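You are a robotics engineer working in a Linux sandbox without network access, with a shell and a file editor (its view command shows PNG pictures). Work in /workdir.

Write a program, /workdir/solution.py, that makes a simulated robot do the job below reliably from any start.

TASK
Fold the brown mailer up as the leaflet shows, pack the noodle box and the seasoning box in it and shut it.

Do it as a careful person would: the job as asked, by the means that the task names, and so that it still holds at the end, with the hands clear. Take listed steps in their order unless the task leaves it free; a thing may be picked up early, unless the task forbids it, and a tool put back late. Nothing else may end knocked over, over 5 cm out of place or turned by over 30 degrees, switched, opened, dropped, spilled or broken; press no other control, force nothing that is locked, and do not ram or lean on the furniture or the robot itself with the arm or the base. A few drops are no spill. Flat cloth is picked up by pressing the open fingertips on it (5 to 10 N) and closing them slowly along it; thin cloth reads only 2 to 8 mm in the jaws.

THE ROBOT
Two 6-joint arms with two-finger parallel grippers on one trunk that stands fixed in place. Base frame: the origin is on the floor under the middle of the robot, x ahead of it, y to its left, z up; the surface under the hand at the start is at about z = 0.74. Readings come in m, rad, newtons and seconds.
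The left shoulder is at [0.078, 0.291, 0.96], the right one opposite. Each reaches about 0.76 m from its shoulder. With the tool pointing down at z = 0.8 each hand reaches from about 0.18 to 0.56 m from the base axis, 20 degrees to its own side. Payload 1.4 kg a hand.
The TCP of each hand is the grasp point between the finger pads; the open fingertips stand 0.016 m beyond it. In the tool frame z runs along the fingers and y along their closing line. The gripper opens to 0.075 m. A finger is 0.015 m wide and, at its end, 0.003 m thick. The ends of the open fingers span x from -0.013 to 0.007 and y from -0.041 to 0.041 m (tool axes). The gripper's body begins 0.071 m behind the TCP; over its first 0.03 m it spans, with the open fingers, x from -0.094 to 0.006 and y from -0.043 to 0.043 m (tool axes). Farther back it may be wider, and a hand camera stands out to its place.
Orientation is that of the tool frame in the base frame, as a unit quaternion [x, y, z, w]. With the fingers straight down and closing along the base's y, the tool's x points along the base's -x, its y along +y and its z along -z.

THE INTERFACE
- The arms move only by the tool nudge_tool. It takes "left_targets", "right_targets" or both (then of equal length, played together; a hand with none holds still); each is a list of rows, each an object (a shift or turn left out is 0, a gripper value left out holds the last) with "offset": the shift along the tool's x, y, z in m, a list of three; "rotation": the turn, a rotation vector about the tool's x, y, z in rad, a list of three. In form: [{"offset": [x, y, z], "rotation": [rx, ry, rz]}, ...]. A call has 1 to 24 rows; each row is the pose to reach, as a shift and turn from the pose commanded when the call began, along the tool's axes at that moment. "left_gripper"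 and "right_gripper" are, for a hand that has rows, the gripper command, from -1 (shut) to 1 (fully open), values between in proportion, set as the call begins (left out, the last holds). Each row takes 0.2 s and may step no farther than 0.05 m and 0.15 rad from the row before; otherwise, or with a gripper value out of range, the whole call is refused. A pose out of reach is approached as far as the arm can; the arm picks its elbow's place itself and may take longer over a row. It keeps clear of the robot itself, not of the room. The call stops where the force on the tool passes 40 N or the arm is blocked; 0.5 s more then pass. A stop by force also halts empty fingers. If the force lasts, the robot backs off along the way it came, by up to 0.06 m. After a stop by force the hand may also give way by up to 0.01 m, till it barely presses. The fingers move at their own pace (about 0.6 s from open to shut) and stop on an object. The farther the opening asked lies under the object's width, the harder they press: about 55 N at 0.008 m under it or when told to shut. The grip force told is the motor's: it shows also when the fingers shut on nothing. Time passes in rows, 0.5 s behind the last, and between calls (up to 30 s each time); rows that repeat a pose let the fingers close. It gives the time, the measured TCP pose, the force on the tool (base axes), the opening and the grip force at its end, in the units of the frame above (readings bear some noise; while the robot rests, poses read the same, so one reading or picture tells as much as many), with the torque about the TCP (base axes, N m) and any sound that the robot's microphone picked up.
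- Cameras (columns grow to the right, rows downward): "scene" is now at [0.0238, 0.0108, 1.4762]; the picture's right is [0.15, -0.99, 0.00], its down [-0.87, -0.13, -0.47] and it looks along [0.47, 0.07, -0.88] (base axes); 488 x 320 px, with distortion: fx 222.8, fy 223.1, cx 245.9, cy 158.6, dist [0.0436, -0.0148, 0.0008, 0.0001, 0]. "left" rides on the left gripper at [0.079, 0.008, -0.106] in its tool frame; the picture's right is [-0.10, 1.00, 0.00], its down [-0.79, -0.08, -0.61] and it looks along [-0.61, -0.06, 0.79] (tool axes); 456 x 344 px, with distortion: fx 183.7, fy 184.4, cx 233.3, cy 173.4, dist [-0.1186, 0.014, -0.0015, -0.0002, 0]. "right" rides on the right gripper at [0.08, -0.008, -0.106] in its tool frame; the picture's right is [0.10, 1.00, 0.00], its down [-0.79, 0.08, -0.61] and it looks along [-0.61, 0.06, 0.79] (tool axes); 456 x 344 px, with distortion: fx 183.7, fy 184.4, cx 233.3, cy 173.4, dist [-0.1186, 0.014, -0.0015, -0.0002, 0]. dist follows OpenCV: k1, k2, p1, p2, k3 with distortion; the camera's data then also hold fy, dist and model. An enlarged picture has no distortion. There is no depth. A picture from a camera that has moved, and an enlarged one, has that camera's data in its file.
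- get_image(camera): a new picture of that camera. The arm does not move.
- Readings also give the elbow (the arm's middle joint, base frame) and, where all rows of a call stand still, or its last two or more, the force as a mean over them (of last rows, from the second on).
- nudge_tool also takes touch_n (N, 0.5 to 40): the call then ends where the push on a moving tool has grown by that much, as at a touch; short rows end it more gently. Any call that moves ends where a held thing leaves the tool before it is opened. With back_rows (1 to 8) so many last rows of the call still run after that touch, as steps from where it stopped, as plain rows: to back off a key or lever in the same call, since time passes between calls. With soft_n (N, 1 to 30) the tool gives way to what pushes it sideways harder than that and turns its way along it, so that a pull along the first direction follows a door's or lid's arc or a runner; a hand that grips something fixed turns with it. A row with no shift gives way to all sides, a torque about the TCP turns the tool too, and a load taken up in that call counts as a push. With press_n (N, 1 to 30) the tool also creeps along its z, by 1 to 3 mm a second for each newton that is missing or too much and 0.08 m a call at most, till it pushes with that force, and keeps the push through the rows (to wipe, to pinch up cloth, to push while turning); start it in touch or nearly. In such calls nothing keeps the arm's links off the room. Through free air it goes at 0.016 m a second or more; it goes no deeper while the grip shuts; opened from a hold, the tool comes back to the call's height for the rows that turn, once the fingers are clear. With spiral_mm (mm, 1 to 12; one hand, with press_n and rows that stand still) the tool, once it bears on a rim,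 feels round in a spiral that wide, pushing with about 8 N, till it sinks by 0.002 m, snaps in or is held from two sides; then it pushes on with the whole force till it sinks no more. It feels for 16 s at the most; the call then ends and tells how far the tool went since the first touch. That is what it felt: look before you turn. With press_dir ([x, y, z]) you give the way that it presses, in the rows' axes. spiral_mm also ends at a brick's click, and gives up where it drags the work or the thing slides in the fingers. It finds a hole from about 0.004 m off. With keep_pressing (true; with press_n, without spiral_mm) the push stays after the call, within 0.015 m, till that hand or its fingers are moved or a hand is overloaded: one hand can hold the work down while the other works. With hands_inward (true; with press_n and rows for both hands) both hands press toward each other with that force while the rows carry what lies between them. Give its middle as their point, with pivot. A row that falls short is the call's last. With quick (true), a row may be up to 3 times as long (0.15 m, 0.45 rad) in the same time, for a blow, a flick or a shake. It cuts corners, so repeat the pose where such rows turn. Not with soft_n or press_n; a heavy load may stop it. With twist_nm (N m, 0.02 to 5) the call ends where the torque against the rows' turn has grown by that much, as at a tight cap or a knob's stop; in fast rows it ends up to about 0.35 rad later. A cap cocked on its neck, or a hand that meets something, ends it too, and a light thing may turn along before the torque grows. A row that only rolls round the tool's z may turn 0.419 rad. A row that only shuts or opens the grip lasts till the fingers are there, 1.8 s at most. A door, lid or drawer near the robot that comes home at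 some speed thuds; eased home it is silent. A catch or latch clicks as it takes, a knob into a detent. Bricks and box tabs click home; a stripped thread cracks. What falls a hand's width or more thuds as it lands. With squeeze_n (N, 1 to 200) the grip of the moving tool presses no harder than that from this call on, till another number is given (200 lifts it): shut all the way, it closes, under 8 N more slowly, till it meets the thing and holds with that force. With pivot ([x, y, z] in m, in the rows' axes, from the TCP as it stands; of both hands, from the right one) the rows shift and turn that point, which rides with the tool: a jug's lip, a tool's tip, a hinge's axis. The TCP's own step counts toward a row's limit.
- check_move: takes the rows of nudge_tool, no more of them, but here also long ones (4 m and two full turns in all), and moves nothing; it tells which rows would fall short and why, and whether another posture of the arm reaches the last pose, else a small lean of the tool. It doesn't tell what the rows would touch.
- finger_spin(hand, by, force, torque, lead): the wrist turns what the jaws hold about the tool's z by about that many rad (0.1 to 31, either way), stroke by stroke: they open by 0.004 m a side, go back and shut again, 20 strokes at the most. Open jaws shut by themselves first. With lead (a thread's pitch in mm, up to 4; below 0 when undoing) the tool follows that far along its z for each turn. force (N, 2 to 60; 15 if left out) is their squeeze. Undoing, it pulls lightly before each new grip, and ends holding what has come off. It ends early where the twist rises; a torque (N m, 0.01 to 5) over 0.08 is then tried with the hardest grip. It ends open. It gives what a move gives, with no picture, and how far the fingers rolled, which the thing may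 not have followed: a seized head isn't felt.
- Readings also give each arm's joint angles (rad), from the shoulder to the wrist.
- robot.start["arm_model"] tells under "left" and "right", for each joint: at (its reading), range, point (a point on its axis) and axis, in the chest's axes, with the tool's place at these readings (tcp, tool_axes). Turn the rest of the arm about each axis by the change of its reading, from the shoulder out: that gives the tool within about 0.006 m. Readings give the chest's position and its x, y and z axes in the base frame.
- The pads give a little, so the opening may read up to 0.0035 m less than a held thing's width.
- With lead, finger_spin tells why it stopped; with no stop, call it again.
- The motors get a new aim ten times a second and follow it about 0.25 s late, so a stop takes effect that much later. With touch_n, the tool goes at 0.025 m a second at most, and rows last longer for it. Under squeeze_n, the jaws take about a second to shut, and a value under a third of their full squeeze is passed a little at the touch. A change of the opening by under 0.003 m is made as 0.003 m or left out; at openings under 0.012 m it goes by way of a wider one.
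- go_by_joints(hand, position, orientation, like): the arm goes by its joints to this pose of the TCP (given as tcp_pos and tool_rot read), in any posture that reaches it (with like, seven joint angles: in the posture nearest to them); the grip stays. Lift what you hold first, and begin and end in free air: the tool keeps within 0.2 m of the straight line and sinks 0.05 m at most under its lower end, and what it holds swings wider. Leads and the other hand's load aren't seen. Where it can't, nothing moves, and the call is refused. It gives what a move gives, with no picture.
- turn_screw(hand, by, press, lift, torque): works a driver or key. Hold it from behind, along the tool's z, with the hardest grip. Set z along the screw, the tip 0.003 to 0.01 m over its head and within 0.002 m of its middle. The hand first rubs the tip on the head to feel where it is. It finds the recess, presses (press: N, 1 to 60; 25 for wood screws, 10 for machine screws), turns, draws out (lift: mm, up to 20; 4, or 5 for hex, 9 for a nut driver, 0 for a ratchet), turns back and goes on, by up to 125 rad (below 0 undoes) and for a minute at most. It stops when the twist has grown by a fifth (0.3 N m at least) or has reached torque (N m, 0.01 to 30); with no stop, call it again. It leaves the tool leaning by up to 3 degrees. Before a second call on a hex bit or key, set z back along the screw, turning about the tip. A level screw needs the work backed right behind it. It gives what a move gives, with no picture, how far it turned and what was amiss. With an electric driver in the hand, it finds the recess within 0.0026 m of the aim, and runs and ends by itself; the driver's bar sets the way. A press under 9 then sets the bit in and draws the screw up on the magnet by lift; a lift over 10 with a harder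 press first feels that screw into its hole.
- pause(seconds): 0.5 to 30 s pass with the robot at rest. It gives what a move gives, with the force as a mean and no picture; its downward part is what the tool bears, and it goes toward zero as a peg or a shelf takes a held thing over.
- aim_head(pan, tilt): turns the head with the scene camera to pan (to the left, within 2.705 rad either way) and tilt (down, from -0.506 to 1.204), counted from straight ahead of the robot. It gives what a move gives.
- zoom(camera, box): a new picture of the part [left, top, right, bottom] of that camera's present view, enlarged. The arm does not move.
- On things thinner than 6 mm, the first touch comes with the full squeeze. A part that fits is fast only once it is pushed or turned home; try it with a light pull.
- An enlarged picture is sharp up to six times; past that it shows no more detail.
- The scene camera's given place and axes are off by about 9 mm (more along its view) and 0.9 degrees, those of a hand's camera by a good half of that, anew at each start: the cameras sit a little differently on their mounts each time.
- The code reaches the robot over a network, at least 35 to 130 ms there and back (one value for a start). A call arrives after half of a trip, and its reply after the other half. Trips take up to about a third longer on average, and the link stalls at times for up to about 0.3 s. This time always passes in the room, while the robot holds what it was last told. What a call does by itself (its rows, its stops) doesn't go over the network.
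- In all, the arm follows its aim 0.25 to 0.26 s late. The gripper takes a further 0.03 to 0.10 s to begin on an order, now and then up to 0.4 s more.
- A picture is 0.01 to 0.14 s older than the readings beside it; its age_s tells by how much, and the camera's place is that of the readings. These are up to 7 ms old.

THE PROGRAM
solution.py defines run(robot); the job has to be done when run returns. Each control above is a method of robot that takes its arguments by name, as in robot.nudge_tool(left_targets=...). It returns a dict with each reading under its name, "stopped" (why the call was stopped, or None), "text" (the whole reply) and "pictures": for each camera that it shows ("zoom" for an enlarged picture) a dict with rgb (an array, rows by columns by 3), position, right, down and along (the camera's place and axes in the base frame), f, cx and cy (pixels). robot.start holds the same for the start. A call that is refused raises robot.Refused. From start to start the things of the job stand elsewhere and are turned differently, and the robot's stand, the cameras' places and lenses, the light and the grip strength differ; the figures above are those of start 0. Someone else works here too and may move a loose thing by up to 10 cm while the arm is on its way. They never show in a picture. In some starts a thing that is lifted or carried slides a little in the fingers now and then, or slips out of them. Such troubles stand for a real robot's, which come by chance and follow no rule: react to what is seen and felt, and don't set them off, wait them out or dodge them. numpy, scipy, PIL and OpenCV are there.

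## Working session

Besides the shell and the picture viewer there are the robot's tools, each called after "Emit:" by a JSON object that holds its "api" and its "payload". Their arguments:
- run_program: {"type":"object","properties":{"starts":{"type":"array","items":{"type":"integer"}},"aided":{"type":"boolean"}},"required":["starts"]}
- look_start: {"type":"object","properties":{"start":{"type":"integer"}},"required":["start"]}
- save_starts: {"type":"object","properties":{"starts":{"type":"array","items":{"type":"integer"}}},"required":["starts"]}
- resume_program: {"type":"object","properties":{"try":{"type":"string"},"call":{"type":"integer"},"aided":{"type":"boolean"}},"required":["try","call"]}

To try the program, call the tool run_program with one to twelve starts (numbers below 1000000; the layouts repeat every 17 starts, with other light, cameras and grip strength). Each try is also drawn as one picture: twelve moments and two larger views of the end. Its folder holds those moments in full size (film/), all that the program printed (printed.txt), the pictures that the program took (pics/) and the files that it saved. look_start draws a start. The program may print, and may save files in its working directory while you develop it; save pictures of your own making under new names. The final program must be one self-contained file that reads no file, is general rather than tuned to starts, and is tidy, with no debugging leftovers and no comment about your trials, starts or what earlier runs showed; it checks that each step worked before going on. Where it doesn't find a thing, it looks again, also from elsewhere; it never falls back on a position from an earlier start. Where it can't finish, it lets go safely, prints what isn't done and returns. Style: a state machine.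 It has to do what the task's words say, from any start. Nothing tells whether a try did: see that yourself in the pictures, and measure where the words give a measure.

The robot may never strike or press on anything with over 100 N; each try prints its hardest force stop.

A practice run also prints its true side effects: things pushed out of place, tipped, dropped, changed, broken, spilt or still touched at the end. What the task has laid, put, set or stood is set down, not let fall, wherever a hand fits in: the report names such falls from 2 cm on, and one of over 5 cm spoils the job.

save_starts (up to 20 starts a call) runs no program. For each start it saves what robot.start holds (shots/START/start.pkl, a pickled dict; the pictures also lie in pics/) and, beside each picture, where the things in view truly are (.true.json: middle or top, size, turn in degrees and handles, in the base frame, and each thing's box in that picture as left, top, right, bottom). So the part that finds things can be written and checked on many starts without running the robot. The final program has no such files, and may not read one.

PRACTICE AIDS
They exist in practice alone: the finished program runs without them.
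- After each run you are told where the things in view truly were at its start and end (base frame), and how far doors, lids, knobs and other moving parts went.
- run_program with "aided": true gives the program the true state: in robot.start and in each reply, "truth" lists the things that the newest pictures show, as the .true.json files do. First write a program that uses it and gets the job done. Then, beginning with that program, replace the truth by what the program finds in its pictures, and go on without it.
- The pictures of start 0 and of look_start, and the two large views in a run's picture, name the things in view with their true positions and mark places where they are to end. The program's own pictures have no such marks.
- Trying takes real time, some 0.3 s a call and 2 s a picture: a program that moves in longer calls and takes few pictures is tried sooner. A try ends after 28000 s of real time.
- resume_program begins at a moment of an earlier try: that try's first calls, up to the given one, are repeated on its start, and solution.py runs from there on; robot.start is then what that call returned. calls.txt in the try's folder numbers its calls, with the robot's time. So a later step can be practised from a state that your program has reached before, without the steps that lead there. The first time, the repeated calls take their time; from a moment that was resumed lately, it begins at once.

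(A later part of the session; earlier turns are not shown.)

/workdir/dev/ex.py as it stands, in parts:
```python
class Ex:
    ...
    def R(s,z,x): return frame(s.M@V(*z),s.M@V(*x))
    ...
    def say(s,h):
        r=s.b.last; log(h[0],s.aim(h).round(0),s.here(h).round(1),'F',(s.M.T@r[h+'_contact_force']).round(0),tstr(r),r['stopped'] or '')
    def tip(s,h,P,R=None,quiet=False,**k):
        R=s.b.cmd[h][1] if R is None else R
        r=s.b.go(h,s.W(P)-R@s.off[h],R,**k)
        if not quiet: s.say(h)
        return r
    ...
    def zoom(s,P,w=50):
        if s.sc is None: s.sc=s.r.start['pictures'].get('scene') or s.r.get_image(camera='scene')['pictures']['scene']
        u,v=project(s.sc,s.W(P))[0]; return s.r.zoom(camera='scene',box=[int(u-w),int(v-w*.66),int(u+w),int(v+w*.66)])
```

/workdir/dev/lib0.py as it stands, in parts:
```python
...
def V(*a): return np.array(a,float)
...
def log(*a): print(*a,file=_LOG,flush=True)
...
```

View /tmp/m1.png

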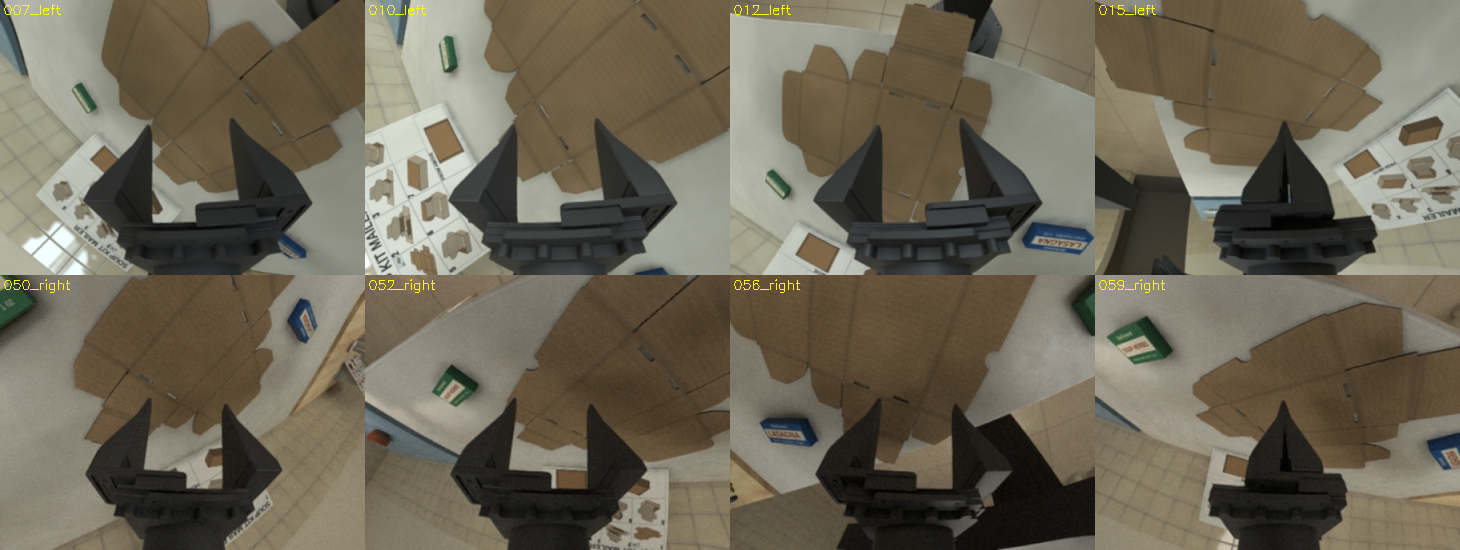

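```bash
cd /workdir && ls dev runs && cat dev/lib0.py dev/kin.py dev/ex.py dev/cal.py dev/mk.sh dev/last.sh
```

```text
dev:
blank_raw.png
cal.py
e1.py
e2.py
e3.py
ex.py
kin.py
last.sh
lib0.py
mk.sh
mock.py
mont.py

runs:
002_start8
003_start8
004_start8
005_start10
006_start10
007_start10
008_start10
009_start10
010_start10
011_start10
012_start10
013_start2
014_start2
015_start2
015_start8
import numpy as np, cv2, json, time, pickle
from scipy.spatial.transform import Rotation as Rot
np.set_printoptions(precision=4,suppress=True,linewidth=200)
def V(*a): return np.array(a,float)
def unit(v): v=np.asarray(v,float); return v/np.linalg.norm(v)
def rv(v): return Rot.from_rotvec(v).as_matrix()
def logR(R): return Rot.from_matrix(R).as_rotvec()
def frame(z,x):
    z=unit(z); x=np.asarray(x,float); x=unit(x-z*(x@z)); return np.column_stack([x,np.cross(z,x),z])
class Bot:
    def __init__(s,robot):
        s.r=robot; s.last=robot.start
        s.cmd={h:s.pose(h) for h in('left','right')}
    def pose(s,h): return np.array(s.last[h+'_tcp_pos']),Rot.from_quat(s.last[h+'_tool_rot']).as_matrix()
    def go(s,h,p,R=None,**kw): return s.path(h,[(np.asarray(p,float),s.cmd[h][1] if R is None else R)],**kw)
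    def path(s,h,way,step=0.04,ang=0.13,hold=0,grip=None,**kw):
        p0,R0=s.cmd[h]; P=[]
        for p,R in way:
            w=logR(R0.T@R); n=max(1,int(np.ceil(max(np.linalg.norm(p-p0)/step,np.linalg.norm(w)/ang))))
            P+=[(p0+(p-p0)*k/n,R0@rv(w*k/n)) for k in range(1,n+1)]; p0,R0=p,R
        P+=[P[-1]]*hold
        while P:
            Q,P=P[:24],P[24:]; p0,R0=s.cmd[h]
            rows=[dict(offset=(R0.T@(a-p0)).tolist(),rotation=logR(R0.T@b).tolist()) for a,b in Q]
            a={h+'_targets':rows}
            if grip is not None: a[h+'_gripper']=grip
            s.last=s.r.nudge_tool(**a,**kw); s.cmd[h]=(Q[-1][0].copy(),Q[-1][1])
            x=extra(s.last)
            if x: log('   !!',x)
            if s.last['stopped']: s.cmd[h]=s.pose(h); break
            if 'short' in x: raise RuntimeError(x)
        return s.last
def project(pic,P):
    d=np.atleast_2d(P)-pic['position']; z=d@pic['along']; x=d@pic['right']/z; y=d@pic['down']/z
    if 'dist' in pic:
        k1,k2,p1,p2,k3=pic['dist']; r=x*x+y*y; g=1+r*(k1+r*(k2+r*k3))
        x,y=x*g+2*p1*x*y+p2*(r+2*x*x),y*g+p1*(r+2*y*y)+2*p2*x*y
    return np.column_stack([pic['cx']+pic['f']*x,pic['cy']+pic.get('fy',pic['f'])*y])
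SHORT={'front wall':'F','back wall':'B','lid':'Lid','tuck flap':'T'}
for _s in('left','right'):
    for _n,_k in(('front ear','fe'),('back ear','be'),('outer wall','o'),('wall top','t'),('inner wall','i'),('lid wing','w')): SHORT[_s+' '+_n]=_s[0].upper()+_k
def truth(r):
    t=r.get('truth') or []
    return {x['name']:x for x in (t['things'] if isinstance(t,dict) else t)}
def tstr(r):
    T=truth(r); m=T.get('brown mailer')
    s='' if not m else 'M%s y%s t%s '%(m['centre'],m['yaw'],m.get('tilt'))
    return s+' '.join('%s=%.0f'%(SHORT[n[13:]],t['now']) for n,t in sorted(T.items()) if 'now' in t and abs(t['now'])>0.9)
def mframe(r):
    m=truth(r)['brown mailer']; a=np.radians(m['yaw'])
    return V(*m['centre'][:2],0.74),rv([0,0,a])
_LOG=open('log.txt','a')
def log(*a): print(*a,file=_LOG,flush=True)
def extra(r):
    return ' | '.join(l for l in r['text'].split('\n') if l and not l.startswith(('time_s','left_','right_','chest','head pan')) and 'joints allow' not in l and 'stops so far' not in l)
SIDE={'left':1.,'right':-1.}
QLO=V(-2.58,-1.535,0.035,-1.535,0.035,-2.059);QHI=V(3.01,2.059,3.054,1.535,3.106,2.059)
FLIP=np.diag([-1.,1,-1]); WR=V(0.044,0,0.1663); L1=0.264; L2=np.hypot(0.245,0.06); A2=np.arctan2(0.06,0.245)
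def rx(a): c,s=np.cos(a),np.sin(a); return np.array([[1,0,0],[0,c,-s],[0,s,c]])
def ry(a): c,s=np.cos(a),np.sin(a); return np.array([[c,0,s],[0,1,0],[-s,0,c]])
def rz(a): c,s=np.cos(a),np.sin(a); return np.array([[c,-s,0],[s,c,0],[0,0,1]])
def fk(h,q,links=False):
    s=SIDE[h]; R1=rz(-s*q[0]); b=V(0.06,0.3*s,0.96)+R1@V(0.02,0,0)
    e=b+R1@ry(q[1])@V(0,0,L1); f=e+R1@ry(q[1]+q[2]-np.pi/2)@V(0.245,0,0.06)
    R4=R1@ry(q[1]+q[2]+q[3]-np.pi); w=f+R4@V(0,0,-0.074)
    R=R4@rx(s*(q[4]-np.pi/2))@rz(s*q[5])@FLIP
    return (w+R@WR,R,[b,e,f,w,R4]) if links else (w+R@WR,R)
def ik(h,p,R):
    """returns q, margin (rad; <0 infeasible)"""
    s=SIDE[h]; w=p-R@WR-V(0.06,0.3*s,0.96); az=np.arctan2(w[1],w[0])
    M=rz(-az)@R@FLIP
    b=np.arcsin(np.clip(-M[1,2],-1,1)); a=np.arctan2(M[0,2],M[2,2]); c=np.arctan2(M[1,0],M[1,1])
    x=np.hypot(w[0],w[1])-0.02+0.074*np.sin(a); z=w[2]+0.074*np.cos(a); d=np.hypot(x,z)
    ce=(d*d-L1*L1-L2*L2)/(2*L1*L2); el=np.arccos(np.clip(ce,-1,1))
    q2=np.arctan2(x,z)-np.arctan2(L2*np.sin(el),L1+L2*np.cos(el)); q3=el+A2
    q=V(-s*az,q2,q3,(a+np.pi-q2-q3+np.pi)%(2*np.pi)-np.pi,s*b+np.pi/2,s*c)
    m=min((q-QLO).min(),(QHI-q).min(),(L1+L2-d)*10)
    return q,m
def joints(r,h): q=r[h+'_joint angles']; return V(q[0],q[1],*q[3:])
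class Ex:
    def __init__(s,robot):
        s.r=robot; s.b=Bot(robot); s.t0=time.time(); s.c,s.M=mframe(robot.start)
        s.off={'left':V(0,0,0.016),'right':V(0,0,0.016)}; s.sc=None
    def W(s,P): return s.c+s.M@np.asarray(P,float)/1000
    def R(s,z,x): return frame(s.M@V(*z),s.M@V(*x))
    def here(s,h): p,Q=s.b.pose(h); return s.M.T@(p+Q@s.off[h]-s.c)*1000
    def aim(s,h): p,Q=s.b.cmd[h]; return s.M.T@(p+Q@s.off[h]-s.c)*1000
    def say(s,h):
        r=s.b.last; log(h[0],s.aim(h).round(0),s.here(h).round(1),'F',(s.M.T@r[h+'_contact_force']).round(0),tstr(r),r['stopped'] or '')
    def tip(s,h,P,R=None,quiet=False,**k):
        R=s.b.cmd[h][1] if R is None else R
        r=s.b.go(h,s.W(P)-R@s.off[h],R,**k)
        if not quiet: s.say(h)
        return r
    def path(s,h,Ps,Rs=None,quiet=False,**k):
        Rs=Rs or [s.b.cmd[h][1]]*len(Ps)
        r=s.b.path(h,[(s.W(P)-R@s.off[h],R) for P,R in zip(Ps,Rs)],**k)
        if not quiet: s.say(h)
        return r
    def press(s,h,P,n,**k):
        R=s.b.cmd[h][1]; P=V(*P); P[2]=s.aim(h)[2]
        s.tip(h,P,quiet=True,press_n=n,press_dir=(R.T@V(0,0,-1)).tolist(),**k)
        s.b.cmd[h][0][2]=s.b.pose(h)[0][2]-0.0015-0.0004*n; s.say(h)
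    def zoom(s,P,w=50):
        if s.sc is None: s.sc=s.r.start['pictures'].get('scene') or s.r.get_image(camera='scene')['pictures']['scene']
        u,v=project(s.sc,s.W(P))[0]; return s.r.zoom(camera='scene',box=[int(u-w),int(v-w*.66),int(u+w),int(v+w*.66)])
def run(robot):
    e=Ex(robot); b=e.b; out=[]; rng=np.random.default_rng(1)
    e.sc=robot.start['pictures']['scene']
    Z=[e.zoom(P,42)['pictures']['zoom'] for P in((-130,-30,0),(130,-30,0),(-100,180,0),(100,180,0),(0,30,0))]
    for h,s in SIDE.items():
        n=0;home=b.cmd[h]
        while n<16:
            p=e.c+V(rng.uniform(-0.1,0.04),rng.uniform(-0.08,0.1)*s-0.03,rng.uniform(0.05,0.16))
            az=np.arctan2(p[1]-0.3*s,p[0]-0.06)
            R=rz(az)@ry(rng.uniform(-0.8,0.3))@rx(rng.uniform(-0.7,0.7))@rz(rng.uniform(-1.7,1.7))@FLIP
            p0,R0=b.cmd[h];w=logR(R0.T@R)
            if min(ik(h,p0+(p-p0)*t,R0@rv(w*t))[1] for t in np.linspace(0.1,1,10))<0.1 or (p-R@WR)[0]<0.27: continue
            v=R@V(-0.45,0,0.89);cam=p+R@V(0.08,0,-0.106)
            if v[2]>-0.6 or np.linalg.norm((cam+v*(0.74-cam[2])/v[2]-e.W((0,40,0))))>0.13: continue
            n+=1; b.go(h,p,R,grip=1 if n%4 else -1,hold=2)
            r=robot.get_image(camera=h); u=dict(h=h,q=joints(b.last,h),pose=b.pose(h),cmd=b.cmd[h],w=b.last[h+'_gripper_width'],pic=r['pictures'][h],F=b.last[h+'_contact_force'])
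            out.append(u)
        b.go(h,b.cmd[h][0]+V(0,0,0.06)); b.go(h,*home)
    pickle.dump(dict(Z=Z,out=out,c=e.c,M=e.M),open('out.pkl','wb'))
    log(time.time()-e.t0)
cd /workdir; cat dev/lib0.py dev/kin.py dev/ex.py dev/$1.py > solution.py; [ -n "$2" ] && python3 dev/mock.py $2
cd /workdir; d=$(ls -d runs/* | tail -1); echo $d; cat $d/log.txt; grep -A8 Traceback $d/printed.txt | tail -3; python3 dev/mont.py /tmp/m1.png ${1:-2} ${2:-1} $d/pics/*zoom.png 2>/dev/null
```

View /workdir/start0/pics/000_scene.png

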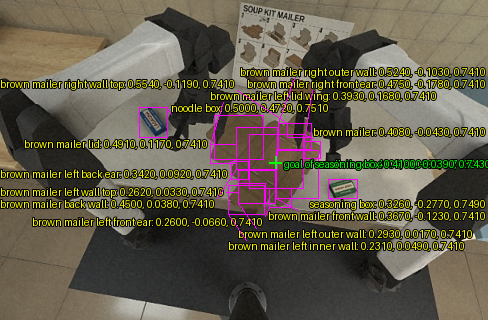

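```bash
cd /workdir && cat dev/e3.py dev/mock.py; cat runs/014_start2/log.txt; ls runs/002_start8/pics runs/003_start8/pics runs/004_start8/pics; cat shots/2/pics/*scene.true.json | head -c 3000
```

```text
def run(robot):
    e=Ex(robot)
    e.tip('left',(25,40,60),e.R((0.8,-0.25,-1),(0,-1,0)),grip=-1,quiet=True)
    e.tip('left',(25,40,12),quiet=True);e.tip('left',(25,40,-8))
    arc=lambda r,a: (25,-59-r*np.cos(np.radians(a)),1.5+r*np.sin(np.radians(a)))
    for name,z,x,grip,r in(('A',(0,0.03,-1),(1,0,0),-1,35),('B',(0,0.17,-1),(1,0,0),0.3,35),('C',(0,0.17,-1),(1,0,0),0.3,20)):
        RR=e.R(z,x); log(name)
        e.off['right']=V(0,(-0.0375*(grip+1)/2 if grip>-1 else 0.003)*np.sign(RR[:,1]@e.M[:,1]),0.016)
        e.tip('right',(25,-132,60),RR,grip=grip,quiet=True)
        e.tip('right',(25,-132,6),quiet=True)
        e.press('right',(25,-132,0),3,hold=6)
        e.press('right',(25,-59-r,0),3,step=0.002)
        e.tip('right',arc(r,0),step=0.004)
        for a in (15,30,45,60): e.tip('right',arc(r,a),step=0.004)
        e.zoom((30,-80,0),60)
        e.tip('right',arc(80,50),step=0.015)
        e.tip('right',arc(80,10),step=0.015)
        if truth(e.b.last).get('brown mailer front wall',{'now':99})['now']>20: break
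    log(time.time()-e.t0)
# dry run: ideal robot, checks reach only.  usage: mock.py start
import sys,pickle,json,glob,numpy as np,os
os.chdir('/tmp'); G={}; exec(open('/workdir/solution.py').read(),G)
from scipy.spatial.transform import Rotation as Rot
class Mock:
    Refused=Exception
    def __init__(s,i):
        s.start=pickle.load(open(f'/workdir/shots/{i}/start.pkl','rb'));T={}
        for f in glob.glob(f'/workdir/shots/{i}/pics/*.true.json'):
            for t in json.load(open(f))['things']: T[t['name']]=t
        s.start['truth']=list(T.values()); s.st=dict(s.start); s.t=0;s.n=0
    def nudge_tool(s,**k):
        s.n+=1
        for h in('left','right'):
            rows=k.get(h+'_targets')
            if not rows: continue
            p=np.array(s.st[h+'_tcp_pos']);R=Rot.from_quat(s.st[h+'_tool_rot']).as_matrix();w=9
            for r in rows:
                q=p+R@np.array(r.get('offset',[0,0,0]));Q=R@Rot.from_rotvec(r.get('rotation',[0,0,0])).as_matrix()
                j,m=G['ik'](h,q,Q)
                if m<w: w=m;jw=j
            if w<0.03: print('call',s.n,h,'margin %.2f'%w,jw.round(2),q.round(3))
            s.st[h+'_tcp_pos']=q;s.st[h+'_tool_rot']=Rot.from_matrix(Q).as_quat();n=len(rows)
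        s.t+=0.2*n+0.6
        return dict(s.st)
    def __getattr__(s,n): return lambda **k: dict(s.st,pictures=dict(s.start['pictures'],zoom=s.start['pictures']['scene']))
m=Mock(int(sys.argv[1])); G['run'](m); print('calls',m.n,'time %.0f'%m.t)
l [25. 40. -8.] [30.6 36.   7.8] F [-3. -2.  8.] M[0.458, 0.057, 0.741] y-50.0 t0  
A
r [  25. -132.   -3.] [  22.8 -132.1   -0.2] F [ 0. -0.  3.] M[0.458, 0.056, 0.741] y-50.0 t0  
r [ 25. -94.  -4.] [  25.1 -124.3   -2. ] F [ -1. -13.   4.] M[0.459, 0.056, 0.742] y-50.0 t0  
r [ 25. -94.   1.] [  25.5 -122.    -0.3] F [ 0. -9. -0.] M[0.461, 0.056, 0.742] y-50.0 t0  
r [ 25. -93.  11.] [  26.2 -121.2    5.7] F [-1. -5. -4.] M[0.462, 0.056, 0.743] y-50.0 t1 B=1 F=2 
r [ 25. -89.  19.] [  26.5 -120.1   15.1] F [-1. -6. -3.] M[0.462, 0.056, 0.745] y-50.0 t3 B=4 F=4 
r [ 25. -84.  26.] [  26.7 -118.4   24.6] F [  0. -11.  -2.] M[0.463, 0.056, 0.748] y-50.0 t6 B=6 F=6 
r [ 25. -77.  32.] [ 24.2 -79.9  34. ] F [-0. -5.  2.] M[0.464, 0.056, 0.741] y-50.0 t0  
r [  25. -110.   63.] [  25.4 -112.4   60.3] F [-0.  5. -1.] M[0.464, 0.056, 0.741] y-50.0 t0  
r [  25. -138.   15.] [  23.1 -140.2   16. ] F [ 1.  3. -1.] M[0.464, 0.056, 0.741] y-50.0 t0  
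B
r [  25. -132.   -4.] [  22.  -132.    -1.1] F [ 1. -1.  3.] M[0.464, 0.056, 0.741] y-50.0 t0  
r [ 25. -94.  -6.] [  23.5 -120.2   -1.3] F [ -1. -13.   7.] M[0.464, 0.056, 0.741] y-50.0 t0  
r [ 25. -94.   1.] [  23.4 -119.4    0.6] F [ 0. -8. -1.] M[0.464, 0.056, 0.742] y-50.0 t0  
r [ 25. -93.  11.] [  23.7 -119.1    7.8] F [ 0. -5. -3.] M[0.464, 0.056, 0.743] y-50.0 t2 B=2 F=2 
r [ 25. -89.  19.] [  23.8 -118.2   15.7] F [ 0. -6. -4.] M[0.464, 0.056, 0.745] y-50.0 t4 B=4 F=3 
r [ 25. -84.  26.] [  23.9 -116.9   25.7] F [ -1. -10.  -1.] M[0.465, 0.056, 0.748] y-50.0 t7 B=7 F=5 
r [ 25. -77.  32.] [  24.8 -114.5   34. ] F [  0. -15.   1.] M[0.466, 0.056, 0.751] y-50.0 t9 B=9 F=6 Lo=1 Ro=1 
r [  25. -110.   63.] [  22.5 -113.    63.5] F [-0.  6. -2.] M[0.465, 0.055, 0.741] y-50.0 t0  
r [  25. -138.   15.] [  21.6 -143.1   18.3] F [ 1.  3. -0.] M[0.465, 0.055, 0.741] y-50.0 t0  
C
r [  25. -132.   -1.] [  21.3 -133.1    1.4] F [-0. -0.  3.] M[0.465, 0.055, 0.741] y-50.0 t0  
r [ 25. -79.  -4.] [  23.6 -117.     1.5] F [ -1. -15.   7.] M[0.467, 0.056, 0.741] y-50.0 t0 F=3 
r [ 25. -79.   1.] [  23.7 -116.     2.5] F [  0. -13.   0.] M[0.467, 0.056, 0.742] y-50.0 t0 F=3 
r [ 25. -78.   7.] [  24.1 -115.5    4.6] F [-1. -7. -1.] M[0.468, 0.056, 0.742] y-50.0 t0 F=3 
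r [ 25. -76.  11.] [  24.  -114.9    9.6] F [ 0. -9. -4.] M[0.468, 0.056, 0.743] y-50.0 t2 B=2 F=3 
r [ 25. -73.  16.] [  23.7 -114.1   14.5] F [  1. -11.  -1.] M[0.469, 0.056, 0.745] y-50.0 t3 B=4 F=4 
r [ 25. -69.  19.] [  24.8 -112.4   20.7] F [  0. -16.   1.] M[0.47, 0.057, 0.747] y-50.0 t5 B=5 F=4 
r [  25. -110.   63.] [  21.9 -111.9   64.6] F [-0.  6. -2.] M[0.47, 0.056, 0.741] y-50.0 t0  
r [  25. -138.   15.] [  22.  -142.4   19.1] F [ 0.  3. -0.] M[0.47, 0.056, 0.741] y-50.0 t0  
113.40856575965881
runs/002_start8/pics:
000_left.json
000_left.png
000_right.json
000_right.png
000_scene.json
000_scene.png
001_zoom.json
001_zoom.png
002_zoom.json
002_zoom.png
003_zoom.json
003_zoom.png
004_zoom.json
004_zoom.png
005_zoom.json
005_zoom.png
006_zoom.json
006_zoom.png

runs/003_start8/pics:
000_left.json
000_left.png
000_right.json
000_right.png
000_scene.json
000_scene.png
006_scene.json
006_scene.png
007_zoom.json
007_zoom.png
008_right.json
008_right.png
010_scene.json
010_scene.png
011_zoom.json
011_zoom.png
012_right.json
012_right.png
014_scene.json
014_scene.png
015_zoom.json
015_zoom.png
016_right.json
016_right.png
018_scene.json
018_scene.png
019_zoom.json
019_zoom.png
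020_right.json
020_right.png

runs/004_start8/pics:
000_left.json
000_left.png
000_right.json
000_right.png
000_scene.json
000_scene.png
002_scene.json
002_scene.png
006_zoom.json
006_zoom.png
008_zoom.json
008_zoom.png
011_zoom.json
011_zoom.png
013_zoom.json
013_zoom.png
{"time_s": 0.0, "things": [{"name": "brown mailer", "centre": [0.455, 0.065, 0.741], "size": [0.196, 0.118, 0.003], "yaw": -50.0, "tilt": 0, "foot_top_z": [0.74, 0.743], "box": [275, 142, 324, 170]}, {"name": "noodle box", "centre": [0.437, 0.374, 0.751], "size": [0.13, 0.054, 0.022], "yaw": -117.0, "tilt": 0, "foot_top_z": [0.74, 0.762], "box": [228, 113, 251, 138]}, {"name": "brown mailer inside", "top": [0.458, 0.067, 0.743], "size": [0.152, 0.091], "yaw": -50.0}, {"name": "seasoning box", "centre": [0.37, -0.159, 0.749], "size": [0.08, 0.048, 0.018], "yaw": 110.0, "tilt": 0, "foot_top_z": [0.74, 0.758], "box": [330, 191, 354, 209]}, {"name": "brown mailer left inner wall", "centre": [0.328, 0.218, 0.741], "handles": [[0.313, 0.236, 0.741]], "moves": "turns", "axis": [0.77, 0.64, 0.0], "pivot": [0.348, 0.194, 0.741], "now": 0.0, "shut_open": [90.0, 0.0], "box": [246, 148, 263, 171]}, {"name": "brown mailer left wall top", "centre": [0.35, 0.192, 0.741], "moves": "turns", "axis": [0.77, 0.64, 0.0], "pivot": [0.352, 0.189, 0.741], "now": 0.0, "shut_open": [90.0, 0.0], "box": [260, 148, 264, 171]}, {"name": "brown mailer left lid wing", "centre": [0.523, 0.264, 0.741], "handles": [[0.518, 0.29, 0.741]], "moves": "turns", "axis": [0.77, 0.64, 0.0], "pivot": [0.537, 0.245, 0.741], "now": 0.0, "shut_open": [90.0, 0.0], "box": [261, 117, 275, 134]}, {"name": "brown mailer left back ear", "centre": [0.447, 0.215, 0.741], "handles": [[0.43, 0.228, 0.741]], "moves": "turns", "axis": [0.77, 0.64, 0.0], "pivot":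 [0.465, 0.196, 0.741], "now": 0.0, "shut_open": [90.0, 0.0], "box": [262, 135, 275, 147]}, {"name": "brown mailer left outer wall", "centre": [0.372, 0.165, 0.741], "moves": "turns", "axis": [0.77, 0.64, 0.0], "pivot": [0.392, 0.14, 0.741], "now": -0.0, "shut_open": [90.0, 0.0], "box": [260, 146, 279, 172]}]}
```

View /workdir/dev/blank_raw.png

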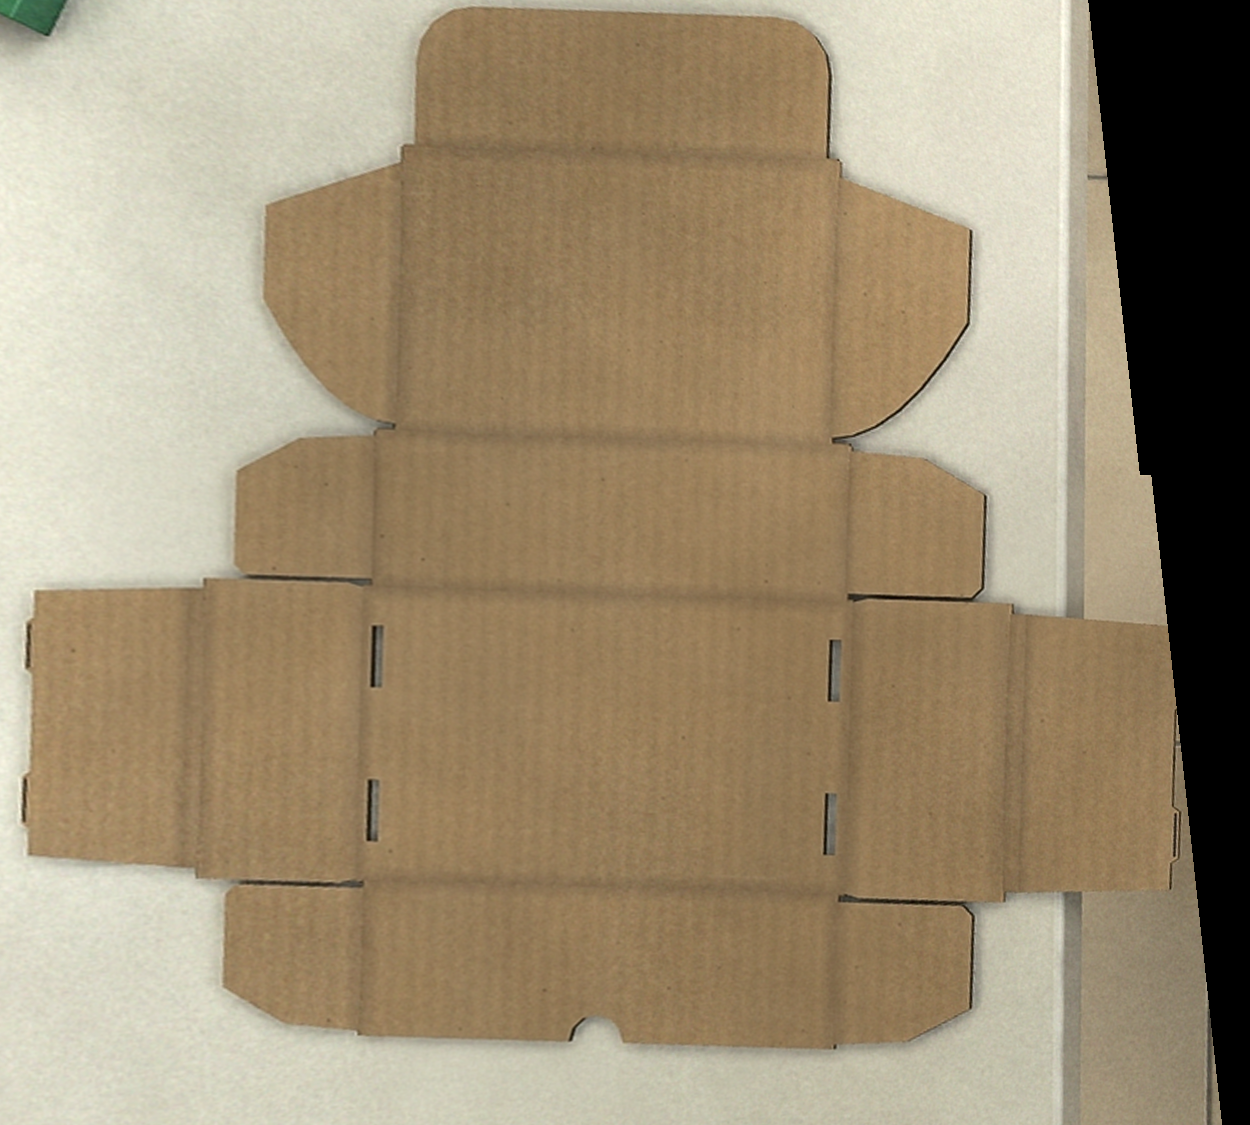

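```bash
cd /workdir && cat > dev/e4.py <<'EOF'
def run(robot):
    e=Ex(robot); b=e.b; h='left'; X=30
    def RR(a): a=np.radians(a); return e.R((0,-np.sin(a),-np.cos(a)),(-1,0,0))
    sg=np.sign(RR(0)[:,1]@e.M[:,1])
    e.off[h]=V(0,0.0375*sg,0.016)   # inner tip
    e.tip(h,(X,-51,60),RR(-2),grip=1,quiet=True)
    e.tip(h,(X,-51,12)); e.tip(h,(X,-51,-10),step=0.005)
    e.zoom((X,-80,0),60)
    r=e.tip(h,(X,-51,-10),grip=-1,squeeze_n=12,hold=6); log(r[h+'_gripper_width'],r[h+'_gripper_force'])
    for a in (5,10,20,30,40,50):
        r=e.tip(h,(X,-51,-10),RR(a),ang=0.05); log(a,r[h+'_gripper_width'],r[h+'_moment'])
        if a in(20,50): e.zoom((X,-80,0),60)
    e.tip(h,(X,-51,-10),grip=1,hold=3)
    e.tip(h,(X,-51,80))
    for i in range(3): b.last=robot.pause(seconds=3); e.say(h)
    e.zoom((X,-80,0),60)
    log(time.time()-e.t0)
EOF
sh dev/mk.sh e4 2
```

```text
call 8 left margin -0.09 [ 0.57  1.53  0.24  1.54  1.07 -0.35] [ 0.416 -0.006  0.763]
call 9 left margin -0.27 [ 0.52  1.56  0.24  1.62  0.92 -0.45] [ 0.421 -0.003  0.766]
call 10 left margin -0.47 [ 0.47  1.6   0.24  1.74  0.79 -0.58] [0.426 0.002 0.769]
call 11 left margin -0.47 [ 0.47  1.6   0.24  1.74  0.79 -0.58] [0.426 0.002 0.769]
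call 12 left margin -0.52 [ 0.47  1.44  0.24  1.9   0.79 -0.58] [0.426 0.002 0.859]
calls 12 time 19
```

```bash
cd /workdir && python3 - <<'EOF'
import json,glob
for i in range(17):
    T={}
    for f in glob.glob(f'shots/{i}/pics/*.true.json'):
        for t in json.load(open(f))['things']: T[t['name']]=t
    print(i,*[(T[n]['centre'][:2],T[n]['yaw']) if n in T else None for n in('brown mailer','noodle box','seasoning box')],[n for n in T if not n.startswith(('brown','noodle','seas'))])
EOF
for s in 14 16 4 8; do echo $s; sh dev/mk.sh e4 $s; done
```

```text
0 ([0.408, -0.043], -27.0) ([0.5, 0.472], 47.0) ([0.326, -0.277], 115.0) []
1 ([0.476, -0.102], -154.0) ([0.371, 0.34], 82.0) ([0.447, -0.473], -58.0) []
2 ([0.455, 0.065], -50.0) ([0.437, 0.374], -117.0) ([0.37, -0.159], 110.0) []
3 ([0.329, -0.082], -34.0) ([0.351, 0.305], -41.0) ([0.267, -0.331], -11.0) []
4 ([0.534, 0.195], 151.0) ([0.497, 0.489], -53.0) ([0.611, -0.274], -111.0) []
5 ([0.448, 0.194], -31.0) ([0.287, 0.537], 59.0) ([0.421, -0.107], -138.0) []
6 ([0.458, 0.033], -34.0) ([0.338, 0.306], 43.0) ([0.396, -0.371], 133.0) []
7 ([0.431, 0.215], -57.0) ([0.519, 0.543], 24.0) ([0.443, -0.121], -124.0) []
8 ([0.464, -0.025], 179.0) ([0.548, 0.339], -83.0) ([0.694, -0.353], 65.0) []
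9 ([0.46, 0.088], -150.0) ([0.475, 0.331], -151.0) ([0.428, -0.321], -12.0) []
10 ([0.329, 0.057], -78.0) ([0.385, 0.446], 109.0) ([0.288, -0.23], 1.0) []
11 ([0.34, -0.002], -139.0) ([0.36, 0.34], 31.0) ([0.369, -0.495], -111.0) []
12 ([0.476, 0.233], -131.0) ([0.433, 0.597], 112.0) ([0.683, -0.126], -28.0) []
13 ([0.423, -0.048], -27.0) ([0.401, 0.299], -46.0) ([0.477, -0.292], 136.0) []
14 ([0.418, 0.219], 57.0) ([0.36, 0.563], -179.0) ([0.478, -0.186], -96.0) []
15 ([0.419, 0.039], -131.0) ([0.43, 0.383], 126.0) ([0.374, -0.356], 142.0) []
16 ([0.438, -0.155], 30.0) ([0.441, 0.278], 29.0) ([0.449, -0.402], -143.0) []
14
calls 12 time 18
16
call 1 left margin -1.73 [0.8  1.43 0.24 1.5  1.58 1.32] [ 0.508 -0.217  0.815]
call 2 left margin -1.70 [0.8  1.47 0.24 1.47 1.58 1.32] [ 0.508 -0.217  0.767]
call 3 left margin -1.67 [0.8  1.51 0.24 1.43 1.58 1.32] [ 0.508 -0.217  0.745]
call 4 left margin -1.67 [0.8  1.53 0.24 1.4  1.58 1.32] [ 0.508 -0.217  0.745]
call 5 left margin -1.56 [0.79 1.53 0.24 1.36 1.57 1.32] [ 0.507 -0.215  0.749]
call 6 left margin -1.25 [0.78 1.53 0.24 1.25 1.54 1.31] [ 0.507 -0.214  0.752]
call 7 left margin -1.04 [0.78 1.52 0.24 1.17 1.51 1.31] [ 0.504 -0.21   0.758]
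call 8 left margin -0.60 [0.76 1.53 0.24 0.99 1.46 1.31] [ 0.502 -0.205  0.763]
call 9 left margin -0.19 [0.75 1.56 0.24 0.8  1.41 1.32] [ 0.499 -0.2    0.766]
calls 12 time 19
4
call 1 left margin -0.55 [-0.03  0.85  1.29  1.03  1.54  2.6 ] [0.551 0.287 0.815]
call 2 left margin -0.55 [-0.03  0.88  1.32  0.95  1.54  2.6 ] [0.551 0.287 0.767]
call 3 left margin -0.55 [-0.03  0.93  1.35  0.88  1.54  2.6 ] [0.551 0.287 0.745]
call 4 left margin -0.55 [-0.03  0.97  1.36  0.83  1.54  2.6 ] [0.551 0.287 0.745]
call 5 left margin -0.59 [0.01 0.91 1.47 0.73 1.65 2.65] [0.55  0.286 0.749]
call 6 left margin -0.62 [0.05 0.87 1.53 0.66 1.73 2.67] [0.549 0.284 0.752]
call 7 left margin -0.67 [0.11 0.82 1.64 0.54 1.89 2.73] [0.547 0.28  0.758]
call 8 left margin -0.72 [0.18 0.8  1.73 0.44 2.07 2.77] [0.544 0.276 0.763]
call 9 left margin -0.76 [0.25 0.8  1.79 0.34 2.24 2.82] [0.541 0.27  0.766]
call 10 left margin -0.80 [0.32 0.83 1.82 0.27 2.42 2.86] [0.538 0.265 0.769]
call 11 left margin -0.80 [0.32 0.83 1.82 0.27 2.42 2.86] [0.538 0.265 0.769]
call 12 left margin -0.80 [0.32 0.75 1.82 0.35 2.42 2.86] [0.538 0.265 0.859]
calls 12 time 20
8
call 1 left margin -1.04 [ 0.45  0.47  1.85  0.81  1.54 -3.1 ] [0.436 0.065 0.815]
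call 2 left margin -0.50 [ 0.6   0.69  1.68  0.75  1.54 -2.55] [0.436 0.065 0.767]
call 3 left margin -0.50 [ 0.6   0.75  1.71  0.67  1.54 -2.55] [0.436 0.065 0.745]
call 4 left margin -0.50 [ 0.6   0.79  1.71  0.62  1.54 -2.55] [0.436 0.065 0.745]
call 5 left margin -0.48 [ 0.62  0.8   1.68  0.66  1.58 -2.54] [0.436 0.062 0.749]
call 6 left margin -0.43 [ 0.66  0.86  1.56  0.8   1.68 -2.49] [0.435 0.061 0.752]
call 7 left margin -0.39 [ 0.69  0.9   1.47  0.91  1.74 -2.45] [0.435 0.056 0.758]
call 8 left margin -0.31 [ 0.75  1.03  1.25  1.14  1.86 -2.37] [0.435 0.051 0.763]
call 9 left margin -0.22 [ 0.8   1.2   0.96  1.41  1.96 -2.27] [0.435 0.045 0.766]
call 10 left margin -0.47 [ 0.87  1.62  0.24  2.01  2.1  -2.08] [0.435 0.038 0.769]
call 11 left margin -0.47 [ 0.87  1.62  0.24  2.01  2.1  -2.08] [0.435 0.038 0.769]
call 12 left margin -0.64 [ 0.87  1.46  0.24  2.17  2.1  -2.08] [0.435 0.038 0.859]
calls 12 time 20
```

Emit:
{"api": "run_program", "payload": {"starts": [14], "aided": true}}

```text
start 14: the program ran to its end; ended at 34 s after 19 calls; force stops 0; side effects: none; picture: runs/016_start14/film.png
truly, at the start (base frame, m): brown mailer middle [0.418, 0.219, 0.741], turned 57.0 degrees; noodle box middle [0.36, 0.563, 0.751], turned -179.0 degrees; brown mailer inside top [0.414, 0.221, 0.743], turned 57.0 degrees; seasoning box middle [0.478, -0.186, 0.749], turned -96.0 degrees; brown mailer right lid wing middle [0.328, 0.41, 0.741], turned to 0.0 degrees (shut 90.0, open 0.0); brown mailer tuck flap middle [0.197, 0.365, 0.741], turned to -0.0 degrees (shut 90.0, open 0.0); brown mailer lid middle [0.268, 0.318, 0.741], turned to -0.0 degrees (shut 90.0, open 0.0); brown mailer right back ear middle [0.41, 0.369, 0.741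], turned to 0.0 degrees (shut 90.0, open 0.0); brown mailer back wall middle [0.342, 0.269, 0.741], turned to -0.0 degrees (shut 90.0, open 0.0)
truly, at the end (base frame, m): brown mailer middle [0.423, 0.216, 0.742], turned 56.0 degrees; noodle box middle [0.36, 0.563, 0.751], turned -179.0 degrees; brown mailer inside top [0.419, 0.218, 0.743], turned 56.0 degrees; seasoning box middle [0.478, -0.186, 0.749], turned -96.0 degrees; brown mailer front wall middle [0.498, 0.166, 0.742], turned to 0.0 degrees (shut 90.0, open 0.0); brown mailer right front ear middle [0.564, 0.267, 0.742], turned to 0.1 degrees (shut 90.0, open 0.0); brown mailer right outer wall middle [0.495, 0.324, 0.742], turned to 0.0 degrees (shut 90.0, open 0.0); brown mailer right wall top middle [0.514, 0.353, 0.742], turned to -0.0 degrees (shut 90.0, open 0.0); brown mailer back wall middle [0.347, 0.266, 0.742], turned to -0.0 degrees (shut 90.0, open 0.0); brown mailer left front ear middle [0.429, 0.065, 0.742], turned to 0.1 degrees (shut 90.0, open 0.0); brown mailer right back ear middle [0.416, 0.366, 0.742], turned to 0.0 degrees (shut 90.0, open 0.0); brown mailer left outer wall middle [0.35, 0.108, 0.742], turned to 0.1 degrees (shut 90.0, open 0.0); brown mailer right inner wall middle [0.534, 0.381, 0.742], turned to -0.0 degrees (shut 90.0, open 0.0); brown mailer left wall top middle [0.331, 0.079, 0.742], turned to -0.0 degrees (shut 90.0, open 0.0); brown mailer left back ear middle [0.281, 0.165, 0.742], turned to 0.0 degrees (shut 90.0, open 0.0); brown mailer lid middle [0.274, 0.316, 0.741], turned to 0.0 degrees (shut 90.0, open 0.0)
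truly, parts that move: brown mailer right lid wing turns from 90 (shut) to 0 (open) degrees: 0 at the start, 0 to 0 on the way, 0 at the end; brown mailer tuck flap turns from 90 (shut) to 0 (open) degrees: -0 at the start, -0 to -0 on the way, -0 at the end; brown mailer lid turns from 90 (shut) to 0 (open) degrees: -0 at the start, -0 to -0 on the way, 0 at the end; brown mailer right back ear turns from 90 (shut) to 0 (open) degrees: 0 at the start, 0 to 0 on the way, 0 at the end; brown mailer back wall turns from 90 (shut) to 0 (open) degrees: -0 at the start, -0 to -0 on the way, -0 at the end; brown mailer front wall turns from 90 (shut) to 0 (open) degrees: 0 at the start, 0 to 0 on the way, 0 at the end; brown mailer right front ear turns from 90 (shut) to 0 (open) degrees: -0 at the start, -0 to 0.1 on the way, 0.1 at the end; brown mailer right outer wall turns from 90 (shut) to 0 (open) degrees: -0 at the start, -0 to 0.1 on the way, 0 at the end
```

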